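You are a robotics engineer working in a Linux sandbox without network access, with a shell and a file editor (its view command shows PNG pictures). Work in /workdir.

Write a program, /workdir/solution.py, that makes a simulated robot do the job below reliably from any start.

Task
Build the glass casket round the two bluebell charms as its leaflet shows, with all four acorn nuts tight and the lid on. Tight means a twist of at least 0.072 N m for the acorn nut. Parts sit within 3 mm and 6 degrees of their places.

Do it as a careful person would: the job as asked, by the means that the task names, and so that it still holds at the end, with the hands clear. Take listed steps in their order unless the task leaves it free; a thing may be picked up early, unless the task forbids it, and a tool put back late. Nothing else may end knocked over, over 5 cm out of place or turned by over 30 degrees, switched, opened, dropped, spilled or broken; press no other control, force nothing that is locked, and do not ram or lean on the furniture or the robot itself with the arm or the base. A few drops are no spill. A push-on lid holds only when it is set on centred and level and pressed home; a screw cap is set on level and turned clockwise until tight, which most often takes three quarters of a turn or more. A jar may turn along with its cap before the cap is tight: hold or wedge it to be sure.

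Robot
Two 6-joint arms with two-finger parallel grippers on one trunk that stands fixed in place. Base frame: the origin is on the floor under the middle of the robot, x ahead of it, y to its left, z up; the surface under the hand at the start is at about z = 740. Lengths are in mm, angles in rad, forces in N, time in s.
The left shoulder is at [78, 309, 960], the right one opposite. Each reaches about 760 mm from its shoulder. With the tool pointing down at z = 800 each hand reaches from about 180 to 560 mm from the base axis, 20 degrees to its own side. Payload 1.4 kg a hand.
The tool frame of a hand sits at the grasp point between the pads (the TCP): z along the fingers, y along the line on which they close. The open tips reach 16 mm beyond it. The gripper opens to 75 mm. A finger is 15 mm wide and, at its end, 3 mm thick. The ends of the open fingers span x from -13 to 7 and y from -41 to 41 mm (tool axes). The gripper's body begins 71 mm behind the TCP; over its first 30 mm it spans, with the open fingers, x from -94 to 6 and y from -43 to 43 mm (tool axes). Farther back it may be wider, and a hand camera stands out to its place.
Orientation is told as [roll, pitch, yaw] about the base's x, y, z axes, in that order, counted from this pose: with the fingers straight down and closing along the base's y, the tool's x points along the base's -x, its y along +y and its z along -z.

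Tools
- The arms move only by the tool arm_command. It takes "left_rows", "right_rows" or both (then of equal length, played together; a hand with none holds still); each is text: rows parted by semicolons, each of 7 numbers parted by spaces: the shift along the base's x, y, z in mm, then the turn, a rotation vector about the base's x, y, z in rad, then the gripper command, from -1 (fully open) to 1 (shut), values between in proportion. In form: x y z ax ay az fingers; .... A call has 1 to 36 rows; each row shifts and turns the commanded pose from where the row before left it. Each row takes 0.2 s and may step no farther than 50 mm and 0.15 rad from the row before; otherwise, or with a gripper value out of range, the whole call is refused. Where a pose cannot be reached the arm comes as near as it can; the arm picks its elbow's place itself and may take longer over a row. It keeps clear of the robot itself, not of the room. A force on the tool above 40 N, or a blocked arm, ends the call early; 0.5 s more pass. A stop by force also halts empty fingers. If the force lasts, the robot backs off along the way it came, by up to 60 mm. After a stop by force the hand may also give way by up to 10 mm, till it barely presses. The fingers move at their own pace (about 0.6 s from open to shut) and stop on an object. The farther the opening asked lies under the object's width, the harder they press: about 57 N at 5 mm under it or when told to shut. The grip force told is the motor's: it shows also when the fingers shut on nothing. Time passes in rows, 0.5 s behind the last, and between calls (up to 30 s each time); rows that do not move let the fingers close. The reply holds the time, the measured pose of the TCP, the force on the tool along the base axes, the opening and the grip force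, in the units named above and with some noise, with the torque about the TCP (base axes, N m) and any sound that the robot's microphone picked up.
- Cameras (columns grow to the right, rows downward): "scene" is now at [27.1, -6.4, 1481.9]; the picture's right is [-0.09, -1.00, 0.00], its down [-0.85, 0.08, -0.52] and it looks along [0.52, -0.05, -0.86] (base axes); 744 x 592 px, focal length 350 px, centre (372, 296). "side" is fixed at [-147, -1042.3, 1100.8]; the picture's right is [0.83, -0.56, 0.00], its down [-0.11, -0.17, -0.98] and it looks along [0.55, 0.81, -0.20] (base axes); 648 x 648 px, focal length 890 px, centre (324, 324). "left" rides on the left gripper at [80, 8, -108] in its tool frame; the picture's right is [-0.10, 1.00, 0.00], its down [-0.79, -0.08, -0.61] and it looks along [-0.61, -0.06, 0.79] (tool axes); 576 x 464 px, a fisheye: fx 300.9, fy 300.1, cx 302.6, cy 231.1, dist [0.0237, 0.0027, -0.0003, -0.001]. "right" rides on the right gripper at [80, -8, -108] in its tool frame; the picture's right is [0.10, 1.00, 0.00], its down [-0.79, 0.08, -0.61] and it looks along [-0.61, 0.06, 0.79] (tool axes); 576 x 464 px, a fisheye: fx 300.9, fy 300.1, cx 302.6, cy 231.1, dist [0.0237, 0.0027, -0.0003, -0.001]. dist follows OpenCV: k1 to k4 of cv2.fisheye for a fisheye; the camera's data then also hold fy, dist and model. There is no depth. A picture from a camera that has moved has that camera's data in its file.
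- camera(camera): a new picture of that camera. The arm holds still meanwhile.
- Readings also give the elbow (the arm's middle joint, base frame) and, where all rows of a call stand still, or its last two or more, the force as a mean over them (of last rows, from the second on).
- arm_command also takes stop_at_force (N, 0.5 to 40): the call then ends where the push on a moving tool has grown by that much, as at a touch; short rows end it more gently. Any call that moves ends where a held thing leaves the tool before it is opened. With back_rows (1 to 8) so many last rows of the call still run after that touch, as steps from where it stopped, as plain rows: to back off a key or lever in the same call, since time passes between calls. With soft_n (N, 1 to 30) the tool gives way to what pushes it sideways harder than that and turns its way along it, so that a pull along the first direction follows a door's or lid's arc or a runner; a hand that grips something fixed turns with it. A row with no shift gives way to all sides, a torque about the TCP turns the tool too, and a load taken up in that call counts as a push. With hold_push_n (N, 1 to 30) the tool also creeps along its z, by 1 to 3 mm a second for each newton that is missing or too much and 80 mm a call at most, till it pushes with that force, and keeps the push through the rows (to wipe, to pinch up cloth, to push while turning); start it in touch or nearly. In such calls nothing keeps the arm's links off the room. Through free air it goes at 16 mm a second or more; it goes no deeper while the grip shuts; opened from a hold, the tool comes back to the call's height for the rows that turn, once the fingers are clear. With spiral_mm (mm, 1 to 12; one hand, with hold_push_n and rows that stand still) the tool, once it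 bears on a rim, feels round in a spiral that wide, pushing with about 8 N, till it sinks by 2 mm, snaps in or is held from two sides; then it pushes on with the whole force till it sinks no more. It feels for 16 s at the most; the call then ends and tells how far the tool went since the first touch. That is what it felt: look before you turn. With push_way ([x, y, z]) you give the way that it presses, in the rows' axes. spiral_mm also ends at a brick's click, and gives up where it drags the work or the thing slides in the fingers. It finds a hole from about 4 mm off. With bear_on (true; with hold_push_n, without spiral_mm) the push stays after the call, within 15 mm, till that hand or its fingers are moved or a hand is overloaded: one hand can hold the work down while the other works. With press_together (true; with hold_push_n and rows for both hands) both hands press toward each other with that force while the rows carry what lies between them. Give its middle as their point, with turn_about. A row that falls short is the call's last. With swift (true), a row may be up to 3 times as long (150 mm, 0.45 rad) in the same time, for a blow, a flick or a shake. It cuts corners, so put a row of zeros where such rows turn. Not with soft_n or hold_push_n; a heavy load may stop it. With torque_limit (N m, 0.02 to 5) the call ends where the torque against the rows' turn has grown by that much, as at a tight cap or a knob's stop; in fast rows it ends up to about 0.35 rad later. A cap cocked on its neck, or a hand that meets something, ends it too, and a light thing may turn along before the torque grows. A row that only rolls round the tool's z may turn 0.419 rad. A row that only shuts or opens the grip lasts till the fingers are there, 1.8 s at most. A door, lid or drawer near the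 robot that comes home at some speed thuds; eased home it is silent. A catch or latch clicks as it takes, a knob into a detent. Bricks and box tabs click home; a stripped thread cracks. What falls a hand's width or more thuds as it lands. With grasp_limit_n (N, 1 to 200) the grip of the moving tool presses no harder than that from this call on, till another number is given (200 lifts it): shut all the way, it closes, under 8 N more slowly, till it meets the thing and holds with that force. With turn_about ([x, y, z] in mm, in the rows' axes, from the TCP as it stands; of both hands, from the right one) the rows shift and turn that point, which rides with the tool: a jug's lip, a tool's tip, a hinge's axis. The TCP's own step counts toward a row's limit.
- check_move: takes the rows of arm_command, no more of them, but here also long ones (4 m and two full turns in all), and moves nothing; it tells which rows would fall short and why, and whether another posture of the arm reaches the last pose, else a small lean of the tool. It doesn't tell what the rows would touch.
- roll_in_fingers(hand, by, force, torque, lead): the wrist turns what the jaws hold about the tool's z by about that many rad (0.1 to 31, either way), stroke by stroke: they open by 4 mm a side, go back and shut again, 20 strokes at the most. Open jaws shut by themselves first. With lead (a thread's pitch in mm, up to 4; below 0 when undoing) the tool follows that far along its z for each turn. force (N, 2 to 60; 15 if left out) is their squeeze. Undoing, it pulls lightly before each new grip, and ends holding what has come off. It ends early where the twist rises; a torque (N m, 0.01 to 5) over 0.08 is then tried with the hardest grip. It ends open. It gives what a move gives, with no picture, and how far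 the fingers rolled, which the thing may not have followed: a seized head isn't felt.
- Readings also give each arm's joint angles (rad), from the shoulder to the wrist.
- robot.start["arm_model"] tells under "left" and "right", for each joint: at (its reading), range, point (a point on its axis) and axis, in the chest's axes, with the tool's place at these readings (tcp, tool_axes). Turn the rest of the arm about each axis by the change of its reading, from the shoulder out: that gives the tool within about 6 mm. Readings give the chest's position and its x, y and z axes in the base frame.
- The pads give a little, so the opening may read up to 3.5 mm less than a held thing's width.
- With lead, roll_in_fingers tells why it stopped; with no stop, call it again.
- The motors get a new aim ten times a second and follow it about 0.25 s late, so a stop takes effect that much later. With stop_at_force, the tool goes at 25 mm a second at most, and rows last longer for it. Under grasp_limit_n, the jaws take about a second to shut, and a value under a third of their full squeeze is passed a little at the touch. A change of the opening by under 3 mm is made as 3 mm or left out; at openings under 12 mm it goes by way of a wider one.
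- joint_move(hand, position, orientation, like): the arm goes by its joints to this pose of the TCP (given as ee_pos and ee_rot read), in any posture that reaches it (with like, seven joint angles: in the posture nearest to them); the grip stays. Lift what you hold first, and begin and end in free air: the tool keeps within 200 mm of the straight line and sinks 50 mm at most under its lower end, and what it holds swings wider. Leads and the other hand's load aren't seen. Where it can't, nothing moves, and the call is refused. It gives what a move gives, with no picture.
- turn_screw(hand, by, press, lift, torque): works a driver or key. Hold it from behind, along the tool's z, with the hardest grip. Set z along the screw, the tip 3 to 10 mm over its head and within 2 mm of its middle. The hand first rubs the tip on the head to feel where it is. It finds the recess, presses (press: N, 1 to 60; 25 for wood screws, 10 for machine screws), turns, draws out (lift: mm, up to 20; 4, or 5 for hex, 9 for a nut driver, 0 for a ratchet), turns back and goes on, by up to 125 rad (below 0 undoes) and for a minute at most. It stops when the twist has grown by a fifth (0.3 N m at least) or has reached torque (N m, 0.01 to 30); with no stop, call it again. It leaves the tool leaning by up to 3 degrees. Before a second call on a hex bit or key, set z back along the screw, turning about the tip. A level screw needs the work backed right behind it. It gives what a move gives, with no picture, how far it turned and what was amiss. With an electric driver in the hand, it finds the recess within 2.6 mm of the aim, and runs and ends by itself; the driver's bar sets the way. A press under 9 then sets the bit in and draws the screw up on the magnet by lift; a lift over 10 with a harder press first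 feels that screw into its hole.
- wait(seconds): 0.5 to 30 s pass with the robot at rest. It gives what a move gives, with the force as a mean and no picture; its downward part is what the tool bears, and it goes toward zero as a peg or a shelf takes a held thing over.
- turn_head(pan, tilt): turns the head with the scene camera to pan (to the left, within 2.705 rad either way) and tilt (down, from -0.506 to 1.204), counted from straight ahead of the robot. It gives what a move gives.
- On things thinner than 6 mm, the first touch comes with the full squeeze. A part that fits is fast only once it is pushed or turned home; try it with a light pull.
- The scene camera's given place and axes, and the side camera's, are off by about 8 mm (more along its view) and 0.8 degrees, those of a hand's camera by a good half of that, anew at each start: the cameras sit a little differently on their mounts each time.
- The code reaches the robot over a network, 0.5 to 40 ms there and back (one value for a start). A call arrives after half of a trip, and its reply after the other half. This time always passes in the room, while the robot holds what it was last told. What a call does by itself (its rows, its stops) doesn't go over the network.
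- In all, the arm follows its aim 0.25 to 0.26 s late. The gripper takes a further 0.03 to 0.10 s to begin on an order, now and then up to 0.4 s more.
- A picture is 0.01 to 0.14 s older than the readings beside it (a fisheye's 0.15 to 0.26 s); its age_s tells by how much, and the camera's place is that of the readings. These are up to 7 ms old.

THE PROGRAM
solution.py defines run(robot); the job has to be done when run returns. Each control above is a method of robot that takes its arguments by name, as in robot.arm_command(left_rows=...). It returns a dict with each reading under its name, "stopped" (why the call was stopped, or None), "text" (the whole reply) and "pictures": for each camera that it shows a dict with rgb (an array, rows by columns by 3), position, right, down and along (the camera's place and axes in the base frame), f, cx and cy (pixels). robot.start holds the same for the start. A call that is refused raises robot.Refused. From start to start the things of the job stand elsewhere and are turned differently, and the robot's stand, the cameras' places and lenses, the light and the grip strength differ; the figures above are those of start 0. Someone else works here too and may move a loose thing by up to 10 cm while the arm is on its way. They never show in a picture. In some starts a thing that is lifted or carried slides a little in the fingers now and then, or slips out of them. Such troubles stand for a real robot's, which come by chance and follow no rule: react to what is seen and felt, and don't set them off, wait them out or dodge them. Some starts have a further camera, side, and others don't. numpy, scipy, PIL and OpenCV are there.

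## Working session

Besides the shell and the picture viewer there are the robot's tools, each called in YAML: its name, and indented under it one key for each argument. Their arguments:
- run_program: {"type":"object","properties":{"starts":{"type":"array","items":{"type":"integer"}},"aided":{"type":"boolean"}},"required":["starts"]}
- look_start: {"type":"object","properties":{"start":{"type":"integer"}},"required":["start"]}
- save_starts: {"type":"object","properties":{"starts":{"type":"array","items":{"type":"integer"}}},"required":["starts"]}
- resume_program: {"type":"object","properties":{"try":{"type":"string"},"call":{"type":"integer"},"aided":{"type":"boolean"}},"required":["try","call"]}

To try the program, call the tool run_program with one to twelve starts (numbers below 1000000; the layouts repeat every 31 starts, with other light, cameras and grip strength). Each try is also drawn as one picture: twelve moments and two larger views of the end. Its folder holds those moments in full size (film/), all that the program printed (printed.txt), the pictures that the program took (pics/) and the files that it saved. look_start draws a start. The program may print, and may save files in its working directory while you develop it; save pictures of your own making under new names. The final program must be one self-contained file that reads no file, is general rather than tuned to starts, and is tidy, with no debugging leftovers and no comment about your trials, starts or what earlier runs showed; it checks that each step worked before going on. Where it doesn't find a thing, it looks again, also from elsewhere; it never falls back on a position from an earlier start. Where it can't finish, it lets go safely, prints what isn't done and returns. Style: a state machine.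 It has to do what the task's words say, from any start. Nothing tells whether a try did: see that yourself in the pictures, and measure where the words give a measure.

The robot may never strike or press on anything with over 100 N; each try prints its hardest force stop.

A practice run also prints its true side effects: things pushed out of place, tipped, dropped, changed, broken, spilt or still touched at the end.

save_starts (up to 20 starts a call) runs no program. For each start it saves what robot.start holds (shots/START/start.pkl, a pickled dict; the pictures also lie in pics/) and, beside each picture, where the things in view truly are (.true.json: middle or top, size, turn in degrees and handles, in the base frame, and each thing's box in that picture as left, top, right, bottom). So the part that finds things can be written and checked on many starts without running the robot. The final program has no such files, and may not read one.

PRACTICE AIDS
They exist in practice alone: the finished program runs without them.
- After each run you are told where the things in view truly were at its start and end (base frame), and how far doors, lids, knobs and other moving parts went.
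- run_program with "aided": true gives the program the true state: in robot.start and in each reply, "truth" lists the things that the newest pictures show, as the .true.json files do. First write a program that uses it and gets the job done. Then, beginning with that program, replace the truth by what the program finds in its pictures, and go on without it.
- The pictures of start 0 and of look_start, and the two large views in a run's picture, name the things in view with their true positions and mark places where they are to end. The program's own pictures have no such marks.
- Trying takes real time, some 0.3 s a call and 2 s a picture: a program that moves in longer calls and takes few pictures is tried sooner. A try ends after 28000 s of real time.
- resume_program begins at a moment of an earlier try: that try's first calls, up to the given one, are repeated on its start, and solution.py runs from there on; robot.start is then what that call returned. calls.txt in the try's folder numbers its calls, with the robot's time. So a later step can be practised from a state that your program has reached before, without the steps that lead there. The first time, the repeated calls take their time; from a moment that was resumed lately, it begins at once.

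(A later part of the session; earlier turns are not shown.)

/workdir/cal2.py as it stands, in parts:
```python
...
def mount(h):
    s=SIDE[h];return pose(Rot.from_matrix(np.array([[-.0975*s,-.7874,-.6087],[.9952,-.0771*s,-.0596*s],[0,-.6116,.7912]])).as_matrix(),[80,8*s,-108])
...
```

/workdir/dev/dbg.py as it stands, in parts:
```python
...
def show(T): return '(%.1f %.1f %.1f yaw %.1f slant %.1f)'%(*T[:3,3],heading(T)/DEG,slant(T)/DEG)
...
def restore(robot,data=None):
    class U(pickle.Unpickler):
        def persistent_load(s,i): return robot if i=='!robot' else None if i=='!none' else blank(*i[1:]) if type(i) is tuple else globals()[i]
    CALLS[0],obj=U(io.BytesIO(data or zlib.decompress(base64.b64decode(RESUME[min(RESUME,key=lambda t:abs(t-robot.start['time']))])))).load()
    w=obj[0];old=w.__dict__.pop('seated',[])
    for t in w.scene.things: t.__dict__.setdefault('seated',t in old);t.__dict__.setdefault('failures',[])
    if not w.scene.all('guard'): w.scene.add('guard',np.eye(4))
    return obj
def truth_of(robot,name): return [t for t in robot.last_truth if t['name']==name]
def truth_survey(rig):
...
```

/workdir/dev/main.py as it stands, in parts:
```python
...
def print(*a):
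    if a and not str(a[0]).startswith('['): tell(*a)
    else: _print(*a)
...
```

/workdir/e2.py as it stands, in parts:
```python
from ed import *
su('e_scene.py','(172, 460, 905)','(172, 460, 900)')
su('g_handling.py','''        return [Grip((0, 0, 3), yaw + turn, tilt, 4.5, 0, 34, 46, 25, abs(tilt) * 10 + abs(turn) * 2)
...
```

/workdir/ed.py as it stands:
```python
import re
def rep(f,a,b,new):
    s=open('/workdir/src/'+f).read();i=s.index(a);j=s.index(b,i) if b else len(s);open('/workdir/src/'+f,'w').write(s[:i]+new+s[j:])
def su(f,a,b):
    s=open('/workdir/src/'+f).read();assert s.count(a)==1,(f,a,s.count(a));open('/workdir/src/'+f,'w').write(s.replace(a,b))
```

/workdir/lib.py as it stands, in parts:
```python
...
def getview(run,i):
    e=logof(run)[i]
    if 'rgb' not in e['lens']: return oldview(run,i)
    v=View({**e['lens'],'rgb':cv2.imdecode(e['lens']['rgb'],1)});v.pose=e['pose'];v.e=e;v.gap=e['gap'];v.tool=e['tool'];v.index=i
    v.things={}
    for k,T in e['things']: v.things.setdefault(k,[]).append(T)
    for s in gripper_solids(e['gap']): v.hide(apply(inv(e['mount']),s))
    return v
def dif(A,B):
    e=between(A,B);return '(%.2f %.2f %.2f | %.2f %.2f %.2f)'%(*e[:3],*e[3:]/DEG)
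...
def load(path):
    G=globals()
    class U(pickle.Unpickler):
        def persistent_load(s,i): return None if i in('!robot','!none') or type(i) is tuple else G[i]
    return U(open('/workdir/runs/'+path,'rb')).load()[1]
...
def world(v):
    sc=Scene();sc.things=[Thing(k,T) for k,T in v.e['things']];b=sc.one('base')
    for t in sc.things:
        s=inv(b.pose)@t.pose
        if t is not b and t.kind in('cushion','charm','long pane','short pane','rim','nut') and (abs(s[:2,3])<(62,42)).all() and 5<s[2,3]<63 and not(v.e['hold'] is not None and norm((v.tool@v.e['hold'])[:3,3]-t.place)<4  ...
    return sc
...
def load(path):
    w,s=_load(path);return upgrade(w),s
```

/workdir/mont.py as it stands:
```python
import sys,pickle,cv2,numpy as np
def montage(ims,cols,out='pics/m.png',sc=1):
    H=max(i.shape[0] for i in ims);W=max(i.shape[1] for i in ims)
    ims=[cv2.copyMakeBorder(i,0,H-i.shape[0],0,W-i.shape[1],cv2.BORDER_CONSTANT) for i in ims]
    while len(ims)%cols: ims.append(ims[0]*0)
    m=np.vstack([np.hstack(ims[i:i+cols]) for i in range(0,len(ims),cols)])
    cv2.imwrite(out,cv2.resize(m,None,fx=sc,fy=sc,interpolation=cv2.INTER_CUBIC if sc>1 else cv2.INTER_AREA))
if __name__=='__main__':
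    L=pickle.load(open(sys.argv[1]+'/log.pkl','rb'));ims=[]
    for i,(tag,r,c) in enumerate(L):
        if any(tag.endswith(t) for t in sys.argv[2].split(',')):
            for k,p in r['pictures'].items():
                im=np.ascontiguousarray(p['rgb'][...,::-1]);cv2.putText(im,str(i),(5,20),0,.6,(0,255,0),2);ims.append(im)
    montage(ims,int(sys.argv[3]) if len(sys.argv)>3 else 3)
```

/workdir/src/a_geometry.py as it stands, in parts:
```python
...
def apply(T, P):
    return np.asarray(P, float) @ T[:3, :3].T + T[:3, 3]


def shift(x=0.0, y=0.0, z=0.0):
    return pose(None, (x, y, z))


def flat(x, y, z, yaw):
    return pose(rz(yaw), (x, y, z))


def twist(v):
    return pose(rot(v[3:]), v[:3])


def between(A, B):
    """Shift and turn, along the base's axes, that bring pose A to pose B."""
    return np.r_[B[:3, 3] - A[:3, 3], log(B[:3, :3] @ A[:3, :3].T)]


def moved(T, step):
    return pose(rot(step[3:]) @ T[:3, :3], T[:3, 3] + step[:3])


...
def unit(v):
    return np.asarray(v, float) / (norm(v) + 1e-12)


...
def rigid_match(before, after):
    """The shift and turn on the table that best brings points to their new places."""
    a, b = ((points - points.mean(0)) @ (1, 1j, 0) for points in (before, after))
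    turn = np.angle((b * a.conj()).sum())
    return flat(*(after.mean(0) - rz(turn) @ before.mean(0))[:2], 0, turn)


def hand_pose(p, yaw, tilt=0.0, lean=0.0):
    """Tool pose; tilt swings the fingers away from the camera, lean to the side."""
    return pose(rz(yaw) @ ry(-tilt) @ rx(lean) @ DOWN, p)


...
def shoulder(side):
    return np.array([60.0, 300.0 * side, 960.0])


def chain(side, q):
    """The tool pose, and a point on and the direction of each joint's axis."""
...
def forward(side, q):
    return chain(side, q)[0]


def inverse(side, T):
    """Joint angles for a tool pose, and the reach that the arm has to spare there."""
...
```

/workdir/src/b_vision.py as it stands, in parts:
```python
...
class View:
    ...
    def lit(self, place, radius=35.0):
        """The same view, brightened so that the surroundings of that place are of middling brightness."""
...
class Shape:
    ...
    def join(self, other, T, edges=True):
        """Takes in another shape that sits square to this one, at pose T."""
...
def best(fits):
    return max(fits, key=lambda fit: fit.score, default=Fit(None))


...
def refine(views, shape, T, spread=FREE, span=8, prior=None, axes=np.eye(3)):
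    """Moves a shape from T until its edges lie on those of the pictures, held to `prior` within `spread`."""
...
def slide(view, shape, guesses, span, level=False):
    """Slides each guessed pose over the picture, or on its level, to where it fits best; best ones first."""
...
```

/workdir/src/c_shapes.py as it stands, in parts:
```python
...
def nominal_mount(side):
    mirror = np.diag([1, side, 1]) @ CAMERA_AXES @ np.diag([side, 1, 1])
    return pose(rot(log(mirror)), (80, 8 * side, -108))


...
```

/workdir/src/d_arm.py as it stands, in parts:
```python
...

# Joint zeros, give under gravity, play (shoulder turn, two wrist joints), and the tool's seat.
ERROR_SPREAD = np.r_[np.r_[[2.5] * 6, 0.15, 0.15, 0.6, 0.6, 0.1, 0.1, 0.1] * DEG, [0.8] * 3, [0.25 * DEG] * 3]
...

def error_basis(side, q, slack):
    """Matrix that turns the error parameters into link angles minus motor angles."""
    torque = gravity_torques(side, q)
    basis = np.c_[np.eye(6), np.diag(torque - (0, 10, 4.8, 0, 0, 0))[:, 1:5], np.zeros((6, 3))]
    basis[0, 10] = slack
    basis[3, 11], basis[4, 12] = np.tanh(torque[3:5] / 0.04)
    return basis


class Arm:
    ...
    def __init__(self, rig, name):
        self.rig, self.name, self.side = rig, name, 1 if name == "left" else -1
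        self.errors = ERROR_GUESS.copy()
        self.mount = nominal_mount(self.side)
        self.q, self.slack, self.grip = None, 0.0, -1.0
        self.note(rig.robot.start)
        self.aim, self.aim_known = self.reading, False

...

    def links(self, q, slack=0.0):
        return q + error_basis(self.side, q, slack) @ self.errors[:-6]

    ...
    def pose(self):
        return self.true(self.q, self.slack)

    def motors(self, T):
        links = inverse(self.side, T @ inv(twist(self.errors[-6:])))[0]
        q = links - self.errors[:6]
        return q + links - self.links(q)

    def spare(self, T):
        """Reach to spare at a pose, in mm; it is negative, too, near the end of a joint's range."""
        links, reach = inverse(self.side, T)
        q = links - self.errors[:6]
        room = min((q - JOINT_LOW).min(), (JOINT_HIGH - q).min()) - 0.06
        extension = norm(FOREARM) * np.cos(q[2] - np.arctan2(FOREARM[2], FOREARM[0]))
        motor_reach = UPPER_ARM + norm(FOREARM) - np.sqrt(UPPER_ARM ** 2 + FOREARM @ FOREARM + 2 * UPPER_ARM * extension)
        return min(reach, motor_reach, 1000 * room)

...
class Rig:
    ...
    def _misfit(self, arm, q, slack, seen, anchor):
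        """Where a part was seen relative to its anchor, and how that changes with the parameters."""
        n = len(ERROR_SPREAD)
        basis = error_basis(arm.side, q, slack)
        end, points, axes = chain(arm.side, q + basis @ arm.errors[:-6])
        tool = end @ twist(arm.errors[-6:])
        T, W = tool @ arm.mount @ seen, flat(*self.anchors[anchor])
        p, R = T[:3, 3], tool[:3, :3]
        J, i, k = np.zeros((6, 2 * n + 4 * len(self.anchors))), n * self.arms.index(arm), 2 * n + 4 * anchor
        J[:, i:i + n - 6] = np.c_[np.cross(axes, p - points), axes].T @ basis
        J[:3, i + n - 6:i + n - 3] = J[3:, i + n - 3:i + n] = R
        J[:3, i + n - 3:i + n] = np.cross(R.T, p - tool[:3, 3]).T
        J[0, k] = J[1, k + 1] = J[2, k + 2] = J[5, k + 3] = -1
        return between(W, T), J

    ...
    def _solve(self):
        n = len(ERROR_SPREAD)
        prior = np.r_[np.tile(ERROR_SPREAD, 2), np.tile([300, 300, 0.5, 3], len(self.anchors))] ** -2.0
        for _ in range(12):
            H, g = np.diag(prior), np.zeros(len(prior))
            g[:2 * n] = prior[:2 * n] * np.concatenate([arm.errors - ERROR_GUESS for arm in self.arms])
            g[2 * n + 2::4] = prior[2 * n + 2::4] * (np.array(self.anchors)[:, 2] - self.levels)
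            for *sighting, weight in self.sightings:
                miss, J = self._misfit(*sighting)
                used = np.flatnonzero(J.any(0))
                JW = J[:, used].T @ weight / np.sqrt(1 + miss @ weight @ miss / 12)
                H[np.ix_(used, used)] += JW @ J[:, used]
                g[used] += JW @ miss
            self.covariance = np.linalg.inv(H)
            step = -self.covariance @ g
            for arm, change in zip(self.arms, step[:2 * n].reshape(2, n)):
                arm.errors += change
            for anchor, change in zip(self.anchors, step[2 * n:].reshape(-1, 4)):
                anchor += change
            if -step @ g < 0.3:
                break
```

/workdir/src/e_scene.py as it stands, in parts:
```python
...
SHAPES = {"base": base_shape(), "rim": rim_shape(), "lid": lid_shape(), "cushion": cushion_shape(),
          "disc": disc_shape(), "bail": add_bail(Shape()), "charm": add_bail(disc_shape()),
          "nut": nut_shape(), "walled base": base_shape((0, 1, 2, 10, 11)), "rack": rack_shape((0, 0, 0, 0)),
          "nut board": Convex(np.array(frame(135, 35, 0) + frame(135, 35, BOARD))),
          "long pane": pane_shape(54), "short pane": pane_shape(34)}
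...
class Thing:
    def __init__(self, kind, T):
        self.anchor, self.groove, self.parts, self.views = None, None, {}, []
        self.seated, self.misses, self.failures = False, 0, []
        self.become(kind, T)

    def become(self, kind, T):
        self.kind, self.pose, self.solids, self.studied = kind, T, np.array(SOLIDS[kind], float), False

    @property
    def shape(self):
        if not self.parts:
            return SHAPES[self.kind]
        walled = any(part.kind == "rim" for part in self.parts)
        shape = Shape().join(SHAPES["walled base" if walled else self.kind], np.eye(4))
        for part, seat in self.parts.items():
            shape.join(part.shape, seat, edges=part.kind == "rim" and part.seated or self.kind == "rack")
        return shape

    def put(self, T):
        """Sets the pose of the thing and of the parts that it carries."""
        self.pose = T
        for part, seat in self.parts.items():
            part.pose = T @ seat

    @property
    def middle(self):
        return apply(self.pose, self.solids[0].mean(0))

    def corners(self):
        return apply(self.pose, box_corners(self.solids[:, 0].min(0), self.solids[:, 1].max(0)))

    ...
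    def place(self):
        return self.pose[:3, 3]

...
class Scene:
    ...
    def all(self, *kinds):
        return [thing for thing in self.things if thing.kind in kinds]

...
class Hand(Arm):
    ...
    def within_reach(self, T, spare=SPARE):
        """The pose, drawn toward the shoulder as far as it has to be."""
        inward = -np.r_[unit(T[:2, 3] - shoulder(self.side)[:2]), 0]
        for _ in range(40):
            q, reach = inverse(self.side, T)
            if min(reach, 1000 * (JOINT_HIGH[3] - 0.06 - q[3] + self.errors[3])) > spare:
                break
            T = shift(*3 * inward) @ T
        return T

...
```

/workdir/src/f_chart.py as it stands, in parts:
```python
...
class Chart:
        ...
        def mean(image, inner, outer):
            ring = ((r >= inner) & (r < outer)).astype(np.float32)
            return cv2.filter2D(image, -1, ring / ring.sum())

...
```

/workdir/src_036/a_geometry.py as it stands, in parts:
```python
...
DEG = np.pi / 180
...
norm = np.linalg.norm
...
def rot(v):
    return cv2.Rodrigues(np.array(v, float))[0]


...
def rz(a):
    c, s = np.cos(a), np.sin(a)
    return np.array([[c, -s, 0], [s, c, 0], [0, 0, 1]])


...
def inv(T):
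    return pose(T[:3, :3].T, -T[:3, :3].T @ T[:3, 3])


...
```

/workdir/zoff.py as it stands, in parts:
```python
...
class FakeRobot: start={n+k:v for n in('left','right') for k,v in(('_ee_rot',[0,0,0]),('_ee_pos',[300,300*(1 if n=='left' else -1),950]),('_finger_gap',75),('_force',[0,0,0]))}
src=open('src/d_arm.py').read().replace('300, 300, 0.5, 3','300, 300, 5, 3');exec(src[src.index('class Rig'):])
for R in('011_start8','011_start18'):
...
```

```bash
cd /workdir; export OMP_NUM_THREADS=1; rm -rf src_037; cp -r src src_037; grep -n "errors\|ERROR_" src/*.py dev/dbg.py dry.py | grep -v "^src/d_arm"; cat > e1.py <<'E'
from ed import *
rep('d_arm.py','# Joint zeros, give','PLAY = ','''# Joint zeros, give under gravity, play (shoulder turn, two wrist joints), the tool's seat, and the shoulder's place.
ERROR_SPREAD = np.r_[np.r_[0.6, 0.6, 0.6, 2.5, 2, 2, 0.06, 0.1, 0.25, 0.25, 0.05, 0.07, 0.07] * DEG, [0.6] * 3, [0.2 * DEG] * 3, [2] * 3]
ERROR_GUESS = np.r_[np.r_[[0] * 6, 0.06, 0.1, 0.45, 0.25, -0.13, 0.05, 0.07] * DEG, [0] * 3, 0.18 * DEG, -0.24 * DEG, [0] * 4]
JOINTS, SEAT, STAND = slice(0, 13), slice(13, 19), slice(19, 22)
''')
su('d_arm.py','''        self.errors = ERROR_GUESS.copy()
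''','''        self.errors = ERROR_GUESS.copy()
        # The joints' zeros are set so that the readings give the right place in the middle of the arm's range.
        middle, points, axes = chain(self.side, inverse(self.side, hand_pose((400, 300 * self.side, 950), 0))[0])
        self.trim = np.cross(axes, points - middle[:3, 3]).T
''')
rep('d_arm.py','    def links(self','    @property\n    def pose','''    @property
    def stand(self):
        return shift(*(self.trim @ self.errors[:6] + self.errors[STAND]))

    def links(self, q, slack=0.0):
        return q + error_basis(self.side, q, slack) @ self.errors[JOINTS]

    def true(self, q, slack=0.0):
        return self.stand @ forward(self.side, self.links(q, slack)) @ twist(self.errors[SEAT])

    def solve(self, T):
        """The links' angles at a true pose, and the reach that is left."""
        return inverse(self.side, inv(self.stand) @ T)

''')
su('d_arm.py','links = inverse(self.side, T @ inv(twist(self.errors[-6:])))[0]','links = self.solve(T @ inv(twist(self.errors[SEAT])))[0]')
su('d_arm.py','links, reach = inverse(self.side, T)','links, reach = self.solve(T)')
su('e_scene.py','q, reach = inverse(self.side, T)','q, reach = self.solve(T)')
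rep('d_arm.py','        n = len(ERROR_SPREAD)\n        basis','        J[0, k] =','''        n = len(ERROR_SPREAD)
        tool, (_, points, axes) = arm.true(q, slack), chain(arm.side, arm.links(q, slack))
        T, W = tool @ arm.mount @ seen, flat(*self.anchors[anchor])
        p, R = T[:3, 3], tool[:3, :3]
        J, i, k = np.zeros((6, 2 * n + 4 * len(self.anchors))), n * self.arms.index(arm), 2 * n + 4 * anchor
        own = J[:, i:i + n]
        own[:, JOINTS] = np.c_[np.cross(axes, p - apply(arm.stand, points)), axes].T @ error_basis(arm.side, q, slack)
        own[:, SEAT] = np.block([[R, np.cross(R.T, p - tool[:3, 3]).T], [0 * R, R]])
        own[:3, :6] += arm.trim
        own[:3, STAND] = np.eye(3)
''')
E
python3 e1.py; cat >> lib.py <<'E'
def upgrade_arms(w):
    if len(w.left.errors)==22: return
    for a in w.arms:
        a.errors=np.r_[a.errors,0,0,0];middle,points,axes=chain(a.side,inverse(a.side,hand_pose((400,300*a.side,950),0))[0]);a.trim=np.cross(axes,points-middle[:3,3]).T
    if w.sightings:
        for _ in range(3): w._solve()
E
cat > t2.py <<'E'
from lib import *
names={'base':'casket base','cushion':'velvet cushion','lid':'casket lid','rim':'casket rim'}
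P=[];V=[]
for d in sorted(glob.glob('runs/036_*')):
    cks=sorted(glob.glob(d+'/ck_*'))
    w0,s=load(cks[0][5:]);upgrade_arms(w0)
    w,s=load(cks[-1][5:]);upgrade_arms(w);t=pickle.load(open(d+'/truth0.pkl','rb'))
    c=[];c0=[]
    for *sg,W in w.sightings: m,J=w._misfit(*sg);c.append(m@W@m)
    for *sg,W in w0.sightings: m,J=w0._misfit(*sg);c0.append(m@W@m)
    out=[]
    for th in w0.scene.things:
        if th.kind in names and th.anchor is not None:
            k=[k for k in t if k['name']==names[th.kind]][0];out.append(w0.anchors[th.anchor][:2]-k['centre'][:2])
    far=[]
    for a,b in zip(w0.arms,w.arms):
        T=hand_pose(shoulder(a.side)*(1,1,0)+rz(-.3*a.side)@(650,0,752),-.3*a.side,45*DEG);q=a.motors(T);far.append(between(a.true(q),b.true(q))[2])
    print(d[-2:],len(c0),np.percentile(c0,[50,90]).round(1),len(c),np.percentile(c,[50,90]).round(1),np.array(out).ravel().round(1),'far dz',np.round(far,1))
    P+=[a.errors*np.r_[[1]*13,1,a.side,1,1,1,1,1,a.side,1] for a in w.arms];V+=list(np.diag(w.covariance)[:44].reshape(2,22))
P=np.array(P);V=np.array(V);u=np.r_[[DEG]*13,1,1,1,[DEG]*3,1,1,1]
print('mean',P.mean(0)/u);print('sd',np.sqrt(P.var(0)+V.mean(0))/u);print('left',P[::2].mean(0)/u)
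w,s=load('037_start69/ck_0288_fit_charms.pkl');old=w.right.errors.copy();upgrade_arms(w)
for i in (288,290,292,308,310,312):
    v=getview('037_start69',i);sc=world(v);ch=max(sc.all('charm'),key=lambda c:c.place[0]);v2=v.lit(ch.place);sight_=ch.place-v.pose[:3,3]
    g=[moved(ch.pose,np.r_[sight_*(s-1),0,0,0]) for s in np.arange(.9,1.2,.02)]
    f=best(refine([v2],SHAPES['charm'],T,(20,20,20,.01,.01,.1),4) for T in slide(v2,SHAPES['charm'],g,25)[:6])
    print(show(w.right.true(v.e['q'],v.e['slack'])@w.right.mount@inv(v.pose)@f.pose))
E
python3 t2.py
```

```text
src/e_scene.py:192:            if min(reach, 1000 * (JOINT_HIGH[3] - 0.06 - q[3] + self.errors[3])) > spare:
src/f_sight.py:95:    """Looks at known parts from many sides, to learn the arm's errors and its camera's seat."""
dev/dbg.py:24:    LOG.append(dict(index=v.index,arm=self.name,q=v.q,slack=v.slack,gap=v.gap,pose=v.pose,tool=self.pose,mount=self.mount,errors=self.errors.copy(),lens={k:x for k,x in v.picture.items()},
62 24 [ 3.6 10.8] 166 [ 7.7 20.1] [ 0.3 -0.4  0.1 -0.9 -0.4 -0.9] far dz [-1. -0.]
64 21 [2.8 6.8] 33 [ 5.9 41.6] [-0.5 -0.4 -0.6 -1.1 -0.2 -0.5] far dz [-0.5 -0.3]
65 25 [2.6 9.8] 175 [ 5.6 20.9] [-0.8 -0.2 -1.2  0.2  0.1 -1. ] far dz [-1.3 -0.6]
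66 18 [ 3.1 13.5] 83 [ 9.6 26.9] [ 0.5 -2.1  0.2 -1.6  1.4 -1.2] far dz [-1.  -0.8]
67 18 [1.7 3.2] 142 [ 5.8 33.1] [-0.3 -0.7 -0.1 -0.8 -1.2 -0.2 -0.9 -1. ] far dz [0.2 0.7]
68 22 [4.4 7.3] 68 [ 5.1 17. ] [ 1.1  1.1  0.   0.6  1.3 -0.3] far dz [-2.2 -0.9]
69 17 [2.3 5.3] 42 [ 4.8 17.6] [-0.8  0.2 -0.9 -0.5 -1.3  0.8] far dz [-3.5 -1.7]
70 19 [ 2.4 11.5] 82 [ 7.2 20.8] [ 0.7  0.3  0.1 -1.1  1.7 -0.7] far dz [-1.3  1.4]
71 24 [3.  7.8] 104 [ 6.  18.6] [-0.2 -0.  -0.1 -1.2 -0.1 -0.7] far dz [-1.3 -1. ]
73 18 [ 6.3 26.1] 177 [11.3 58.7] [-1.2 -0.4 -0.6 -1.  -0.3  0.3] far dz [3.  0.7]
75 22 [1.8 4.1] 87 [ 3.6 21. ] [-0.6  1.  -0.8  0.8 -0.1  0.7 -0.6  0.5] far dz [ 0.2 -0.8]
76 20 [4.9 8.2] 31 [ 6.3 12.1] [-1.   0.2 -0.7 -0.5  0.  -0.2] far dz [ 0.  -0.6]
mean [ 0.07 -0.08  0.48 -0.15  0.28 -0.05  0.05  0.04  0.34  0.21 -0.11  0.08  0.07 -0.37 -0.23  0.03  0.11 -0.19 -0.01  0.    1.63 -1.27]
sd [0.38 0.37 0.41 2.11 1.16 1.67 0.03 0.09 0.18 0.32 0.02 0.05 0.08 0.31 0.3  0.66 0.13 0.19 0.2  1.89 1.59 0.93]
left [ 0.05 -0.15  0.51  0.67 -0.03  0.48  0.05  0.06  0.33  0.09 -0.12  0.08  0.06 -0.37 -0.2   0.07  0.14 -0.19  0.02  0.07  1.63 -1.28]
(700.4 -121.8 734.0 yaw -72.0 slant 1.0)
(699.8 -122.2 734.3 yaw -70.0 slant 1.3)
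(701.0 -122.0 735.7 yaw -69.5 slant 0.4)
(716.6 -131.3 733.8 yaw -71.6 slant 1.0)
(716.3 -130.6 734.1 yaw -69.3 slant 0.9)
(717.0 -130.7 735.1 yaw -72.3 slant 0.6)
```

```bash
cd /workdir; export OMP_NUM_THREADS=1; cat > t3.py <<'E'
from lib import *
from scipy.optimize import least_squares
data=pickle.load(open('caldata.pkl','rb'))
TR={}
for side in(1,-1):
    middle,points,axes=chain(side,inverse(side,hand_pose((400,300*side,950),0))[0]);TR[side]=np.cross(axes,points-middle[:3,3]).T
def fit(side,S,extra,sd):
    def res(x):
        e=ERROR_GUESS+x[:22]*ERROR_SPREAD;ex=x[22:]*sd;out=[x]
        for q,sl,seen,W,L in S:
            l=q+error_basis(side,q,sl)@e[:13]
            T=shift(*(TR[side]@e[:6]+e[19:]))@extra(side,l,ex,q)@twist(e[13:19])@seen
            m=L@between(W,T);out.append(m/(1+m@m/30)**.25)
        return np.concatenate(out)
    r=least_squares(res,np.zeros(22+len(sd)));return 2*r.cost,r.x
def links(side,l,ex,q):
    T,p,a=chain(side,l);return shift(*(unit(p[2]-p[1])*ex[0]+unit(p[3]-p[2])*ex[1]+unit(p[4]-p[3])*ex[2]))@T
ref=lambda s:np.array((400,300*s,950))
M={'none':(lambda s,l,ex,q:forward(s,l),[]),
'tilt':(lambda s,l,ex,q:shift(*ref(s))@pose(rot((*ex,0)))@shift(*-ref(s))@forward(s,l),[DEG,DEG]),
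'links':(links,[3,3,3]),
'scale':(lambda s,l,ex,q:forward(s,l+ex*(q-(0,.7,1.4,.8,1.57,0))),[.01]*6),
'cyc2':(lambda s,l,ex,q:forward(s,l+ex[:6]*np.sin(2*q)+ex[6:]*np.cos(2*q)),[.003]*12),
}
tot={k:0 for k in M}
for n,side,S in data:
    out=[]
    for k,(f,sd) in M.items():
        c,x=fit(side,S,f,np.array(sd));out.append('%s %.0f %s'%(k,c,(x[22:]*sd/DEG).round(2) if k in('tilt',) else ''));tot[k]+=c
    print(n,side,len(S)*6,' '.join(out))
print(tot)
t=pickle.load(open('runs/036_start69/truth0.pkl','rb'))
for k in t: print(k['name'],k['centre'],k.get('foot_top_z'),k['size'])
E
time python3 t3.py
```

```text
62 1 72 none 76  tilt 42 [ 0.49 -0.49] links 71  scale 69  cyc2 67 
62 -1 66 none 74  tilt 36 [-0.24 -0.94] links 73  scale 60  cyc2 66 
64 1 54 none 59  tilt 34 [ 0.53 -0.58] links 56  scale 47  cyc2 45 
64 -1 60 none 57  tilt 47 [-0.14 -0.45] links 54  scale 53  cyc2 47 
65 1 36 none 53  tilt 45 [ 0.21 -0.6 ] links 51  scale 51  cyc2 49 
65 -1 90 none 45  tilt 42 [ 0.02 -0.35] links 44  scale 39  cyc2 41 
66 1 42 none 76  tilt 43 [ 0.5  -0.82] links 71  scale 54  cyc2 54 
66 -1 54 none 23  tilt 17 [-0.07 -0.4 ] links 22  scale 21  cyc2 20 
67 1 48 none 30  tilt 18 [ 0.31 -0.34] links 28  scale 25  cyc2 25 
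67 -1 60 none 35  tilt 22 [-0.22 -0.35] links 29  scale 26  cyc2 22 
68 1 72 none 59  tilt 47 [ 0.2  -0.33] links 56  scale 51  cyc2 52 
68 -1 60 none 101  tilt 43 [-0.55 -0.95] links 97  scale 97  cyc2 83 
69 1 48 none 36  tilt 23 [ 0.46 -0.36] links 33  scale 26  cyc2 23 
69 -1 48 none 27  tilt 14 [-0.27 -0.46] links 26  scale 22  cyc2 22 
70 1 24 none 29  tilt 19 [ 0.43 -0.72] links 24  scale 26  cyc2 27 
70 -1 60 none 54  tilt 26 [-0.32 -0.77] links 53  scale 53  cyc2 51 
71 1 30 none 31  tilt 14 [ 0.46 -0.99] links 28  scale 26  cyc2 27 
71 -1 84 none 65  tilt 60 [-0.08 -0.34] links 65  scale 61  cyc2 60 
73 1 36 none 124  tilt 89 [ 0.61 -1.29] links 114  scale 102  cyc2 103 
73 -1 54 none 73  tilt 58 [ 0.05 -1.11] links 68  scale 70  cyc2 67 
75 1 36 none 10  tilt 5 [ 0.23 -0.42] links 8  scale 9  cyc2 9 
75 -1 66 none 50  tilt 45 [-0.05 -0.38] links 48  scale 43  cyc2 40 
76 1 24 none 19  tilt 13 [ 0.52 -0.3 ] links 19  scale 16  cyc2 16 
76 -1 72 none 101  tilt 62 [-0.17 -0.94] links 97  scale 98  cyc2 95 
{'none': np.float64(1304.8084815098205), 'tilt': np.float64(863.9986388900476), 'links': np.float64(1234.7850200396224), 'scale': np.float64(1146.3002601520666), 'cyc2': np.float64(1110.5274329582626)}
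casket base [556.0, 195.0, 773.0] [740.0, 807.0] [130.0, 90.0, 67.0]
velvet cushion [380.0, 198.0, 746.0] [740.0, 752.0] [98.0, 58.0, 12.0]
bluebell charm [372.0, -183.0, 753.0] [739.0, 767.0] [34.0, 52.0, 12.0]
bluebell charm [683.0, -122.0, 746.0] [740.0, 752.0] [34.0, 52.0, 12.0]
long pane [566.0, 377.0, 771.0] [748.0, 793.0] [108.0, 3.0, 46.0]
short pane [520.0, 392.0, 771.0] [748.0, 793.0] [68.0, 3.0, 46.0]
long pane [475.0, 407.0, 771.0] [748.0, 793.0] [108.0, 3.0, 46.0]
short pane [429.0, 422.0, 771.0] [748.0, 793.0] [68.0, 3.0, 46.0]
casket rim [585.0, -5.0, 759.0] [757.0, 761.0] [128.0, 88.0, 4.0]
casket lid [402.0, -10.0, 753.0] [740.0, 766.0] [112.0, 72.0, 26.0]
acorn nut [344.0, 114.0, 747.0] [740.0, 753.0] [13.0, 13.0, 18.0]
acorn nut [606.0, 106.0, 747.0] [740.0, 753.0] [13.0, 13.0, 18.0]
acorn nut [537.0, -104.0, 755.0] [748.0, 761.0] [13.0, 13.0, 18.0]
acorn nut [493.0, -28.0, 747.0] [740.0, 753.0] [13.0, 13.0, 18.0]
pane board [498.0, 400.0, 750.0] [740.0, 760.0] [130.0, 190.0, 20.0]
acorn board [509.0, -138.0, 744.0] [740.0, 748.0] [70.0, 270.0, 8.0]
real	1m10.980s
user	1m10.711s
sys	0m0.068s
```

```bash
cd /workdir; export OMP_NUM_THREADS=1; cat > t3.py <<'E'
from lib import *
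from scipy.optimize import least_squares
data=pickle.load(open('caldata.pkl','rb'))
TR={}
for side in(1,-1):
    middle,points,axes=chain(side,inverse(side,hand_pose((400,300*side,950),0))[0]);TR[side]=np.cross(axes,points-middle[:3,3]).T
u=np.r_[[DEG]*13,1,1,1,[DEG]*3,1,1,1,DEG,DEG]
G=np.r_[ERROR_GUESS,.3*DEG,-.6*DEG];SD=np.r_[ERROR_SPREAD,.4*DEG,.4*DEG]
ref=lambda s:np.array((400,300*s,950))
def fit(side,S):
    mir=np.ones(24);mir[[20,22]]=side
    def res(x):
        e=(G+x*SD)*mir;out=[x];B=shift(*(ref(side)+TR[side]@e[:6]+e[19:22]))@pose(rot((*e[22:],0)))@shift(*-ref(side));seat=twist(e[13:19])
        for q,sl,seen,W,L,E in S:
            m=L@between(W,B@forward(side,q+E@e[:13])@seat@seen);out.append(m/(1+m@m/30)**.25)
        return np.concatenate(out)
    r=least_squares(res,np.zeros(24),max_nfev=6);return 2*r.cost,G+r.x*SD,np.diag(np.linalg.inv(r.jac.T@r.jac))*SD**2
data=[(n,s,[(*x,error_basis(s,x[0],x[1])) for x in S]) for n,s,S in data]
for it in range(8):
    R=[fit(s,S) for n,s,S in data];P=np.array([r[1] for r in R]);V=np.array([r[2] for r in R])
    G=P.mean(0);SD=np.sqrt(P.var(0)+V.mean(0));print(sum(r[0] for r in R))
np.set_printoptions(linewidth=200)
print('mean',G/u);print('sd  ',SD/u);print('left',P[::2].mean(0)/u);print('righ',P[1::2].mean(0)/u)
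C=np.corrcoef(P.T)
print([(i,j,round(C[i,j],2)) for i in range(24) for j in range(i) if abs(C[i,j])>.6])
E
time python3 t3.py
```

```text
868.3624037577312
924.9502261123106
967.0189599867678
996.9686430009237
1018.9656026630147
1035.5324685232201
1048.2502014965623
1058.2083519846167
mean [-0.08  0.39  0.42 -0.04 -0.35 -0.13  0.06  0.04  0.48  0.34 -0.12  0.05  0.14 -0.25  0.03 -0.14  0.18 -0.3   0.02 -0.25 -0.29  0.72  0.21 -0.78]
sd   [0.31 0.15 0.26 2.03 1.03 1.66 0.02 0.04 0.08 0.19 0.02 0.03 0.03 0.18 0.18 0.21 0.08 0.05 0.15 0.69 0.41 0.27 0.11 0.23]
left [-0.14  0.41  0.44  0.76 -0.63  0.39  0.06  0.05  0.47  0.33 -0.13  0.06  0.13 -0.21  0.03 -0.15  0.18 -0.3   0.02 -0.33 -0.18  0.73  0.25 -0.83]
righ [-0.02  0.37  0.39 -0.84 -0.07 -0.64  0.06  0.04  0.48  0.35 -0.12  0.05  0.14 -0.3   0.02 -0.14  0.18 -0.3   0.02 -0.17 -0.4   0.71  0.17 -0.72]
[(4, 0, np.float64(0.83)), (6, 1, np.float64(0.63)), (9, 2, np.float64(-0.61)), (9, 6, np.float64(-0.63)), (9, 7, np.float64(-0.62)), (11, 8, np.float64(0.75)), (12, 1, np.float64(-0.67)), (12, 6, np.float64(-0.65)), (12, 9, np.float64(0.84)), (22, 1, np.float64(0.76)), (22, 12, np.float64(-0.65)), (22, 20, np.float64(0.65)), (23, 2, np.float64(-0.63)), (23, 6, np.float64(-0.63)), (23, 9, np.float64(0.66)), (23, 12, np.float64(0.62)), (23, 22, np.float64(-0.7))]
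real	0m19.676s
user	0m19.519s
sys	0m0.105s
```

```bash
cd /workdir; export OMP_NUM_THREADS=1; cat > e1.py <<'E'
from ed import *
rep('d_arm.py','# Joint zeros, give','PLAY = ','''# An arm's errors: joint zeros, give under gravity and play (shoulder turn, two wrist joints); the tool's seat; the arm's stand.
JOINTS, SEAT, STAND = slice(0, 13), slice(13, 19), slice(19, 25)
ERROR_UNITS = np.r_[[DEG] * 13, np.repeat([1, DEG, 1, DEG], 3)]
ERROR_SPREAD = ERROR_UNITS * np.r_[0.5, 0.3, 0.4, 2.5, 2, 2, 0.03, 0.06, 0.15, 0.25, 0.04, 0.05, 0.06,
                                   0.5, 0.5, 0.5, 0.15, 0.15, 0.15, 1.2, 1.2, 0.8, 0.2, 0.35, 0.05]
''')
su('d_arm.py','def error_basis','''def typical_errors(side):
    return ERROR_UNITS * np.r_[0, 0.4, 0.4, 0, 0, 0, 0.06, 0.04, 0.48, 0.34, -0.12, 0.05, 0.14,
                               -0.25, 0, -0.15, 0.18, -0.3, 0, 0, 0, 0.7, 0.2 * side, -0.78, 0]


def error_basis''')
rep('d_arm.py','        self.errors = ERROR_GUESS','        self.mount = nom','''        self.errors = typical_errors(self.side)
        # The readings give the right place in the middle of the arm's range, whatever the joints' zeros.
        self.middle = np.array([400.0, 300 * self.side, 950])
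        _, points, axes = chain(self.side, inverse(self.side, hand_pose(self.middle, 0))[0])
        self.trim = np.cross(axes, points - self.middle).T
''')
su('d_arm.py','return shift(*(self.trim @ self.errors[:6] + self.errors[STAND]))','return shift(*(self.middle + self.trim @ self.errors[:6])) @ twist(self.errors[STAND]) @ shift(*-self.middle)')
rep('d_arm.py','        own[:, JOINTS] =','        J[0, k] =','''        axes = axes @ arm.stand[:3, :3].T
        own[:, JOINTS] = np.c_[np.cross(axes, p - apply(arm.stand, points)), axes].T @ error_basis(arm.side, q, slack)
        own[:3, :6] += arm.trim
        for part, frame, pivot in ((SEAT, tool[:3, :3], tool[:3, 3]), (STAND, np.eye(3), arm.middle)):
            own[:, part] = np.block([[frame, np.cross(frame.T, p - pivot).T], [0 * frame, frame]])
''')
su('d_arm.py','        p, R = T[:3, 3], tool[:3, :3]\n','        p = T[:3, 3]\n')
su('d_arm.py','arm.errors - ERROR_GUESS','arm.errors - typical_errors(arm.side)')
E
python3 e1.py; python3 - <<'E'
s=open('lib.py').read()
s=s[:s.index('def upgrade_arms')]
up='''def upgrade_arms(w):
    if len(w.left.errors)==25: return
    for a in w.arms:
        a.errors=np.r_[a.errors,np.zeros(6)];a.middle=np.array([400.,300*a.side,950]);_,points,axes=chain(a.side,inverse(a.side,hand_pose(a.middle,0))[0]);a.trim=np.cross(axes,points-a.middle).T
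    if w.sightings:
        old=np.array(w.anchors)[:,:3].copy()
        for _ in range(3): w._solve()
        T=rigid_match(old,np.array(w.anchors)[:,:3])
        for t in w.scene.things+[w.site]*bool(w.site):
            if t.kind not in('slab','guard'): t.pose=T@t.pose
        w.head_error=T@w.head_error;w.scene.outline=apply(T,np.c_[w.scene.outline,0*w.scene.outline[:,0]])[:,:2].astype(np.float32)
'''
open('lib.py','w').write(s+up)
d=open('dev/dbg.py').read()
d=d.replace("    return obj\n","    upgrade_arms(w)\n    return obj\n"+up,1);open('dev/dbg.py','w').write(d)
t=open('t2.py').read()
t=t.replace("[1,a.side,1]","").replace("P+=[a.errors*np.r_[[1]*13,1,a.side,1,1,1,1,1,a.side,1] for a in w.arms];V+=list(np.diag(w.covariance)[:44].reshape(2,22))","P+=[(a.errors-typical_errors(a.side))/ERROR_SPREAD for a in w.arms]")
t=t.replace("P=np.array(P);V=np.array(V);u=np.r_[[DEG]*13,1,1,1,[DEG]*3,1,1,1]\nprint('mean',P.mean(0)/u);print('sd',np.sqrt(P.var(0)+V.mean(0))/u);print('left',P[::2].mean(0)/u)","P=np.array(P);print(P.mean(0).round(1),P.std(0).round(1))")
open('t2.py','w').write(t)
E
python3 t2.py
```

```text
62 24 [1.7 3.3] 166 [ 3.8 15.6] [ 0.6 -0.3  0.6  0.   0.  -0.4] far dz [-0.   0.3]
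64 21 [1.1 4. ] 33 [ 3.2 39.9] [-0.3  0.1 -0.1 -0.2 -0.  -0.1] far dz [ 0.3 -0.1]
65 25 [2.  5.2] 175 [ 3.3 17.1] [-0.7 -0.5 -1.1 -0.1  0.1 -0.9] far dz [0.  0.2]
66 18 [1.6 4.5] 83 [3.3 9.8] [ 0.8 -1.5  0.4 -0.7  1.2 -1. ] far dz [-0.3 -0.2]
67 18 [0.8 1.9] 142 [ 5.5 31.8] [ 0.1 -0.7  0.5 -0.6 -0.6  0.4  0.1 -0.4] far dz [0.2 1.4]
68 22 [1.7 3.3] 68 [2.5 7.2] [ 1.2  0.3  0.9  0.2  1.7 -0.5] far dz [-0.4 -0.6]
69 17 [1.2 2. ] 42 [1.1 4.8] [-0.4 -0.2 -0.1 -0.5 -1.   0.3] far dz [-0.2 -0.3]
70 19 [1.6 6.5] 82 [2.4 6.8] [ 0.2 -0.4  0.7 -0.9  0.9 -0.9] far dz [0.  0.3]
71 24 [2.  4.7] 104 [2.6 8.4] [ 0.1 -0.3  0.2 -1.3  0.1 -0.8] far dz [-0.4 -0.3]
73 18 [ 4.1 28.9] 177 [ 6.7 54. ] [-0.3 -0.2  0.1 -0.4  0.5  0.3] far dz [2.5 1.4]
75 22 [1.5 3. ] 87 [ 2.7 16.3] [-0.2  0.6  0.1  0.7  0.3  0.7 -0.2  0.2] far dz [0.5 0.1]
76 20 [1.6 6.6] 31 [1.9 6. ] [-0.4  0.5 -0.1 -0.2  0.6 -0.2] far dz [0.1 0.2]
[-0.1  0.9 -0.2  0.  -0.2 -0.  -0.3 -0.4 -0.   0.4  0.1  0.3 -0.2 -0.6 -0.1  0.2 -0.5  0.8  0.   0.   0.  -0.6  0.  -0.8  0. ] [0.6 0.9 0.6 0.8 0.5 0.8 0.6 0.3 0.5 0.8 0.3 0.5 0.8 0.4 0.3 0.6 0.5 1.  0.1 0.2 0.3 0.5 0.8 1.1 0.1]
(702.5 -121.9 740.0 yaw -72.2 slant 1.3)
(701.8 -122.6 739.7 yaw -70.0 slant 1.0)
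(703.2 -122.4 740.9 yaw -69.6 slant 0.6)
(718.6 -131.5 739.9 yaw -71.7 slant 1.0)
(718.2 -131.0 739.8 yaw -69.4 slant 0.6)
(719.1 -131.1 740.7 yaw -72.4 slant 0.9)
```

```bash
cd /workdir; export OMP_NUM_THREADS=1
cat > t4.py <<'E'
from lib import *
cks=sorted(glob.glob('runs/036_start73/ck_*'))
for ck in (cks[0],cks[-1]):
  w,s=load(ck[5:]);upgrade_arms(w)
  for k,(*sg,W) in enumerate(w.sightings):
    m,J=w._misfit(*sg)
    if k<18 and ck is cks[0] or m@W@m>45: print(k,sg[0].name[0],sg[4],np.r_[m[:3],m[3:]/DEG],round(m@W@m,1),'dist',round(norm(sg[3][:3,3])),(sg[1]/DEG).round())
  for a in w.arms: print(((a.errors-typical_errors(a.side))/ERROR_SPREAD).round(1), dif(nominal_mount(a.side),a.mount))
E
python3 t4.py; grep -n "sight" runs/036_start73/detail.txt | head -24 | cut -c1-100
```

```text
0 l 0 [-0.31  0.56  0.32  0.31 -0.14  0.04] 4.9 dist 284 [ 20.  43.  63.  61.  94. -44.]
1 l 1 [-0.32  0.09  1.83 -0.17  0.37  0.01] 20.0 dist 222 [25. 56. 56. 41. 76. -5.]
2 l 2 [ 2.1   0.22 -3.27 -1.92 -2.11  0.28] 168.6 dist 309 [ 26.  25. 116.  12.  60. -42.]
3 l 3 [ 0.06 -0.54  0.67  0.52 -0.07 -0.17] 3.6 dist 218 [40. 50. 65. 60. 95.  2.]
4 l 0 [ 0.72 -0.44 -0.57 -0.19 -0.23 -0.05] 6.9 dist 296 [40. 50. 65. 60. 95.  2.]
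5 l 2 [ 0.08 -0.14  0.21 -0.    0.09 -0.08] 1.2 dist 223 [30. 47. 75. 25. 81. -4.]
6 l 3 [ 0.02 -0.5   0.15 -0.95  0.96 -0.23] 2.8 dist 226 [ 46.  52.  60.  64. 100.   4.]
7 l 3 [-0.44  0.41 -0.38  1.06 -0.33  0.05] 3.4 dist 218 [25. 62. 51. 73. 69. 40.]
8 l 2 [-0.1   0.45 -0.5   0.15  0.18 -0.04] 5.3 dist 206 [33. 56. 57. 38. 88. -1.]
9 r 3 [ 1.14  1.74 -2.46  7.37 -7.72 -0.39] 49.7 dist 294 [34. 33. 80. 55. 86. 43.]
10 r 2 [-0.52 -0.2   0.19 -0.06  0.11  0.01] 1.7 dist 238 [ 34.  57.  52.  52. 101.   2.]
11 r 4 [ 0.08  0.49 -0.1  -0.31 -0.2  -0.19] 4.1 dist 236 [ 23.  16. 129.  11. 119.  46.]
12 r 4 [ 0.63 -0.22 -0.41 -0.49 -0.2  -0.08] 3.6 dist 225 [ 8. 53. 60. 69. 83. -3.]
13 r 3 [ 0.07  1.86 -1.15  0.02  0.12  0.18] 7.8 dist 248 [ 25.  44.  79.  28.  73. -32.]
14 r 2 [-0.36  0.07  0.19  0.2   0.29  0.06] 6.5 dist 233 [ 25.  44.  79.  28.  73. -32.]
15 r 4 [ 0.21 -0.44  0.48 -0.35 -0.23 -0.01] 1.4 dist 233 [ 16.  53.  59.  84.  84. -98.]
16 r 4 [-0.36  0.02 -0.13  0.04 -0.33  0.02] 0.9 dist 224 [ 27.  55.  66.  68. 108. -41.]
17 r 2 [ 0.48 -0.65  0.45 -0.01  0.03 -0.02] 4.1 dist 214 [29. 62. 46. 52. 89.  0.]
[-0.2  1.3  1.4 -0.7  0.2  0.8  2.5  0.9 -1.8 -0.3 -0.1  0.9  0.2 -0.   0.1  0.4 -1.5 -0.5 -0.1  0.1 -0.3  0.8  0.3 -0.5  0. ] (-1.22 2.89 -2.53 | -0.36 0.18 -0.22)
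[ 0.2  0.2  0.6 -1.3  0.4 -0.1  0.2  0.1  0.2 -0.2  0.3 -0.4 -0.1 -0.2 -0.2  0.6  0.8 -0.1  0.1 -0.1  0.3 -0.5  0.3 -0.6  0. ] (4.15 -0.13 -9.94 | -0.33 0.00 -0.17)
1 l 1 [-0.52  0.21  3.01 -0.22  0.56  0.02] 50.1 dist 222 [25. 56. 56. 41. 76. -5.]
2 l 2 [ 1.33  1.54 -8.09 -1.57 -1.74  0.26] 395.7 dist 309 [ 26.  25. 116.  12.  60. -42.]
9 r 3 [ 0.37  1.44 -1.9   7.58 -7.62 -0.31] 55.3 dist 294 [34. 33. 80. 55. 86. 43.]
63 l 14 [ 0.7  -1.6   0.65 -0.22 -0.33 -0.78] 89.4 dist 204 [ 30.  30. 102.  27.  55. -55.]
66 l 18 [-0.05  0.75  0.56 -0.24 -0.31  0.59] 47.0 dist 204 [ 30.  32.  98.  31.  53. -59.]
67 l 18 [ 0.39 -1.07  0.62 -0.27 -0.33 -0.62] 53.2 dist 204 [ 30.  33.  96.  32.  53. -61.]
74 r 21 [-2.02  0.1  -1.37 -0.44  1.72  0.14] 89.1 dist 259 [ 42.  60.  43.  82.  89. -39.]
76 l 21 [-0.25  1.14  0.2   0.92  1.02 -0.03] 48.7 dist 265 [40. 54. 46. 80. 88. 13.]
78 l 22 [-0.86  0.52  0.07  0.96  1.19 -0.02] 58.3 dist 266 [40. 54. 46. 81. 88. 13.]
79 r 23 [-0.9   1.01 -0.2   1.18  1.39 -0.06] 99.5 dist 237 [  49.   27.  103.   53.   88. -113.]
80 r 24 [-1.05  0.89 -0.42  1.06  1.67 -0.1 ] 143.6 dist 222 [  48.   28.  105.   50.   88. -114.]
81 r 25 [-1.17  1.06 -0.77  1.25  1.89 -0.06] 192.5 dist 222 [  48.   28.  105.   50.   88. -115.]
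82 r 26 [-1.45  1.28 -1.04  1.47  2.24 -0.07] 227.5 dist 242 [  48.   26.  103.   54.   88. -114.]
83 r 27 [-2.16  0.42 -1.3   0.64  3.27 -0.09] 414.2 dist 240 [  48.   27.  102.   54.   87. -114.]
84 r 28 [-1.71  0.43 -1.09  0.7   2.69 -0.03] 298.0 dist 240 [  48.   27.  102.   55.   87. -114.]
85 r 29 [-2.37  0.84 -1.7   1.3   3.6  -0.05] 547.9 dist 242 [  48.   27.  102.   55.   87. -114.]
86 r 30 [-2.61  0.78 -3.13  1.16  3.91 -0.05] 664.8 dist 242 [  47.   27.  101.   55.   87. -114.]
87 r 31 [-2.31  0.99 -1.65  1.58  3.61 -0.1 ] 600.5 dist 240 [  47.   28.  101.   55.   86. -114.]
88 r 32 [-2.47  1.26 -2.1   1.9   3.77 -0.06] 653.4 dist 243 [  47.   28.  101.   56.   86. -114.]
102 l 41 [ 0.56  0.78 -0.27 -0.03  0.8   0.52] 52.7 dist 223 [ 32.  24. 107.  50.  88. 112.]
119 l 53 [ 1.35 -0.28  1.3   0.42 -1.7  -0.11] 55.3 dist 223 [ 27.  38.  84.  60.  88. 112.]
170 r 91 [ 1.18 -0.09  1.95 -0.31 -1.19  0.04] 45.3 dist 224 [ 47.  49.  68.  66.  86. -88.]
172 r 95 [ 0.36  1.23 -2.23 -2.64 -0.76  0.62] 154.6 dist 265 [ 48.  46.  65.  70.  87. -88.]
176 l 97 [ 0.22  1.01  2.39  1.83 -0.02 -0.16] 87.9 dist 223 [ 32.  37.  89.  52.  84. 106.]
[ 0.2  2.6  0.7 -0.5  0.3  1.   0.4  0.1 -0.2  0.9 -0.1 -0.3 -0.5 -1.3 -0.6 -0.1 -1.1  1.7  0.1  0.1  0.2 -1.8 -1.6 -2.8 -0. ] (-1.22 2.89 -2.53 | -0.36 0.18 -0.22)
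[ 0.5  2.3 -0.  -1.3  0.5 -0.1  0.9 -0.8  0.9  0.9  0.4 -0.8 -1.5 -1.6 -0.5 -0.3 -0.7  4.   0.1 -0.1 -0.2 -1.4  2.  -2.9  0.1] (4.15 -0.13 -9.94 | -0.33 0.00 -0.17)
12:[10] sight left rack True (-9.50 -21.20 -0.00 | 0.00 0.00 -2.22) None 0
14:[12] sight left base True (-20.32 -15.47 0.20 | 0.00 0.00 -2.80) None 1
16:[14] sight left cushion False (0.00 0.00 0.00 | 0.00 0.00 0.00) None None
17:[14] sight left base True (15.58 -3.92 -0.66 | 0.00 0.00 3.47) 1 2
19:[16] sight left cushion True (-7.07 -20.84 0.15 | 0.00 0.00 -1.71) None 3
20:[16] sight left rack True (-4.77 0.83 -0.05 | 0.00 0.00 1.32) 0 0
21:[18] sight left base True (-10.59 -8.72 -0.14 | 0.00 0.00 -1.68) 2 2
22:[20] sight left cushion True (0.48 0.16 0.07 | 0.00 0.00 -0.02) 3 3
23:[22] sight left cushion True (-5.16 0.47 -0.35 | 0.00 0.00 -0.01) 3 3
24:[24] sight left base True (-0.48 -1.81 -0.74 | 0.00 0.00 -0.34) 2 2
26:[29] sight right cushion True (-15.02 -16.50 -0.04 | 0.00 0.00 -2.70) 3 3
28:[31] sight right base True (26.02 38.40 0.10 | 0.00 0.00 4.45) 2 2
30:[33] sight right lid True (23.57 15.48 -0.21 | 0.00 0.00 2.49) None 4
31:[35] sight right lid True (-4.97 -3.63 -0.47 | 0.00 0.00 -0.17) 4 4
32:[37] sight right cushion True (0.79 0.57 -0.16 | 0.00 0.00 0.36) 3 3
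33:[37] sight right base True (0.22 0.29 0.31 | 0.00 0.00 0.22) 2 2
34:[39] sight right lid True (1.62 -0.09 -0.04 | 0.00 0.00 0.15) 4 4
35:[41] sight right lid True (0.14 0.41 0.10 | 0.00 0.00 0.06) 4 4
36:[43] sight right base True (0.63 -0.48 0.36 | 0.00 0.00 -0.02) 2 2
69:[75] sight left cushion True (0.22 -0.31 0.25 | 0.00 0.00 -0.23) 3 3
75:[94] sight right base True (0.34 0.12 0.17 | 0.00 0.00 0.28) 2 2
78:[111] sight right base True (-0.20 -0.23 1.57 | 0.00 0.00 0.17) None 5
84:[115] sight left cushion True (-1.98 2.99 0.11 | 0.00 0.00 0.07) None 6
86:[123] sight left base True (0.01 -1.06 0.85 | 0.00 0.00 -0.48) 5 5
```

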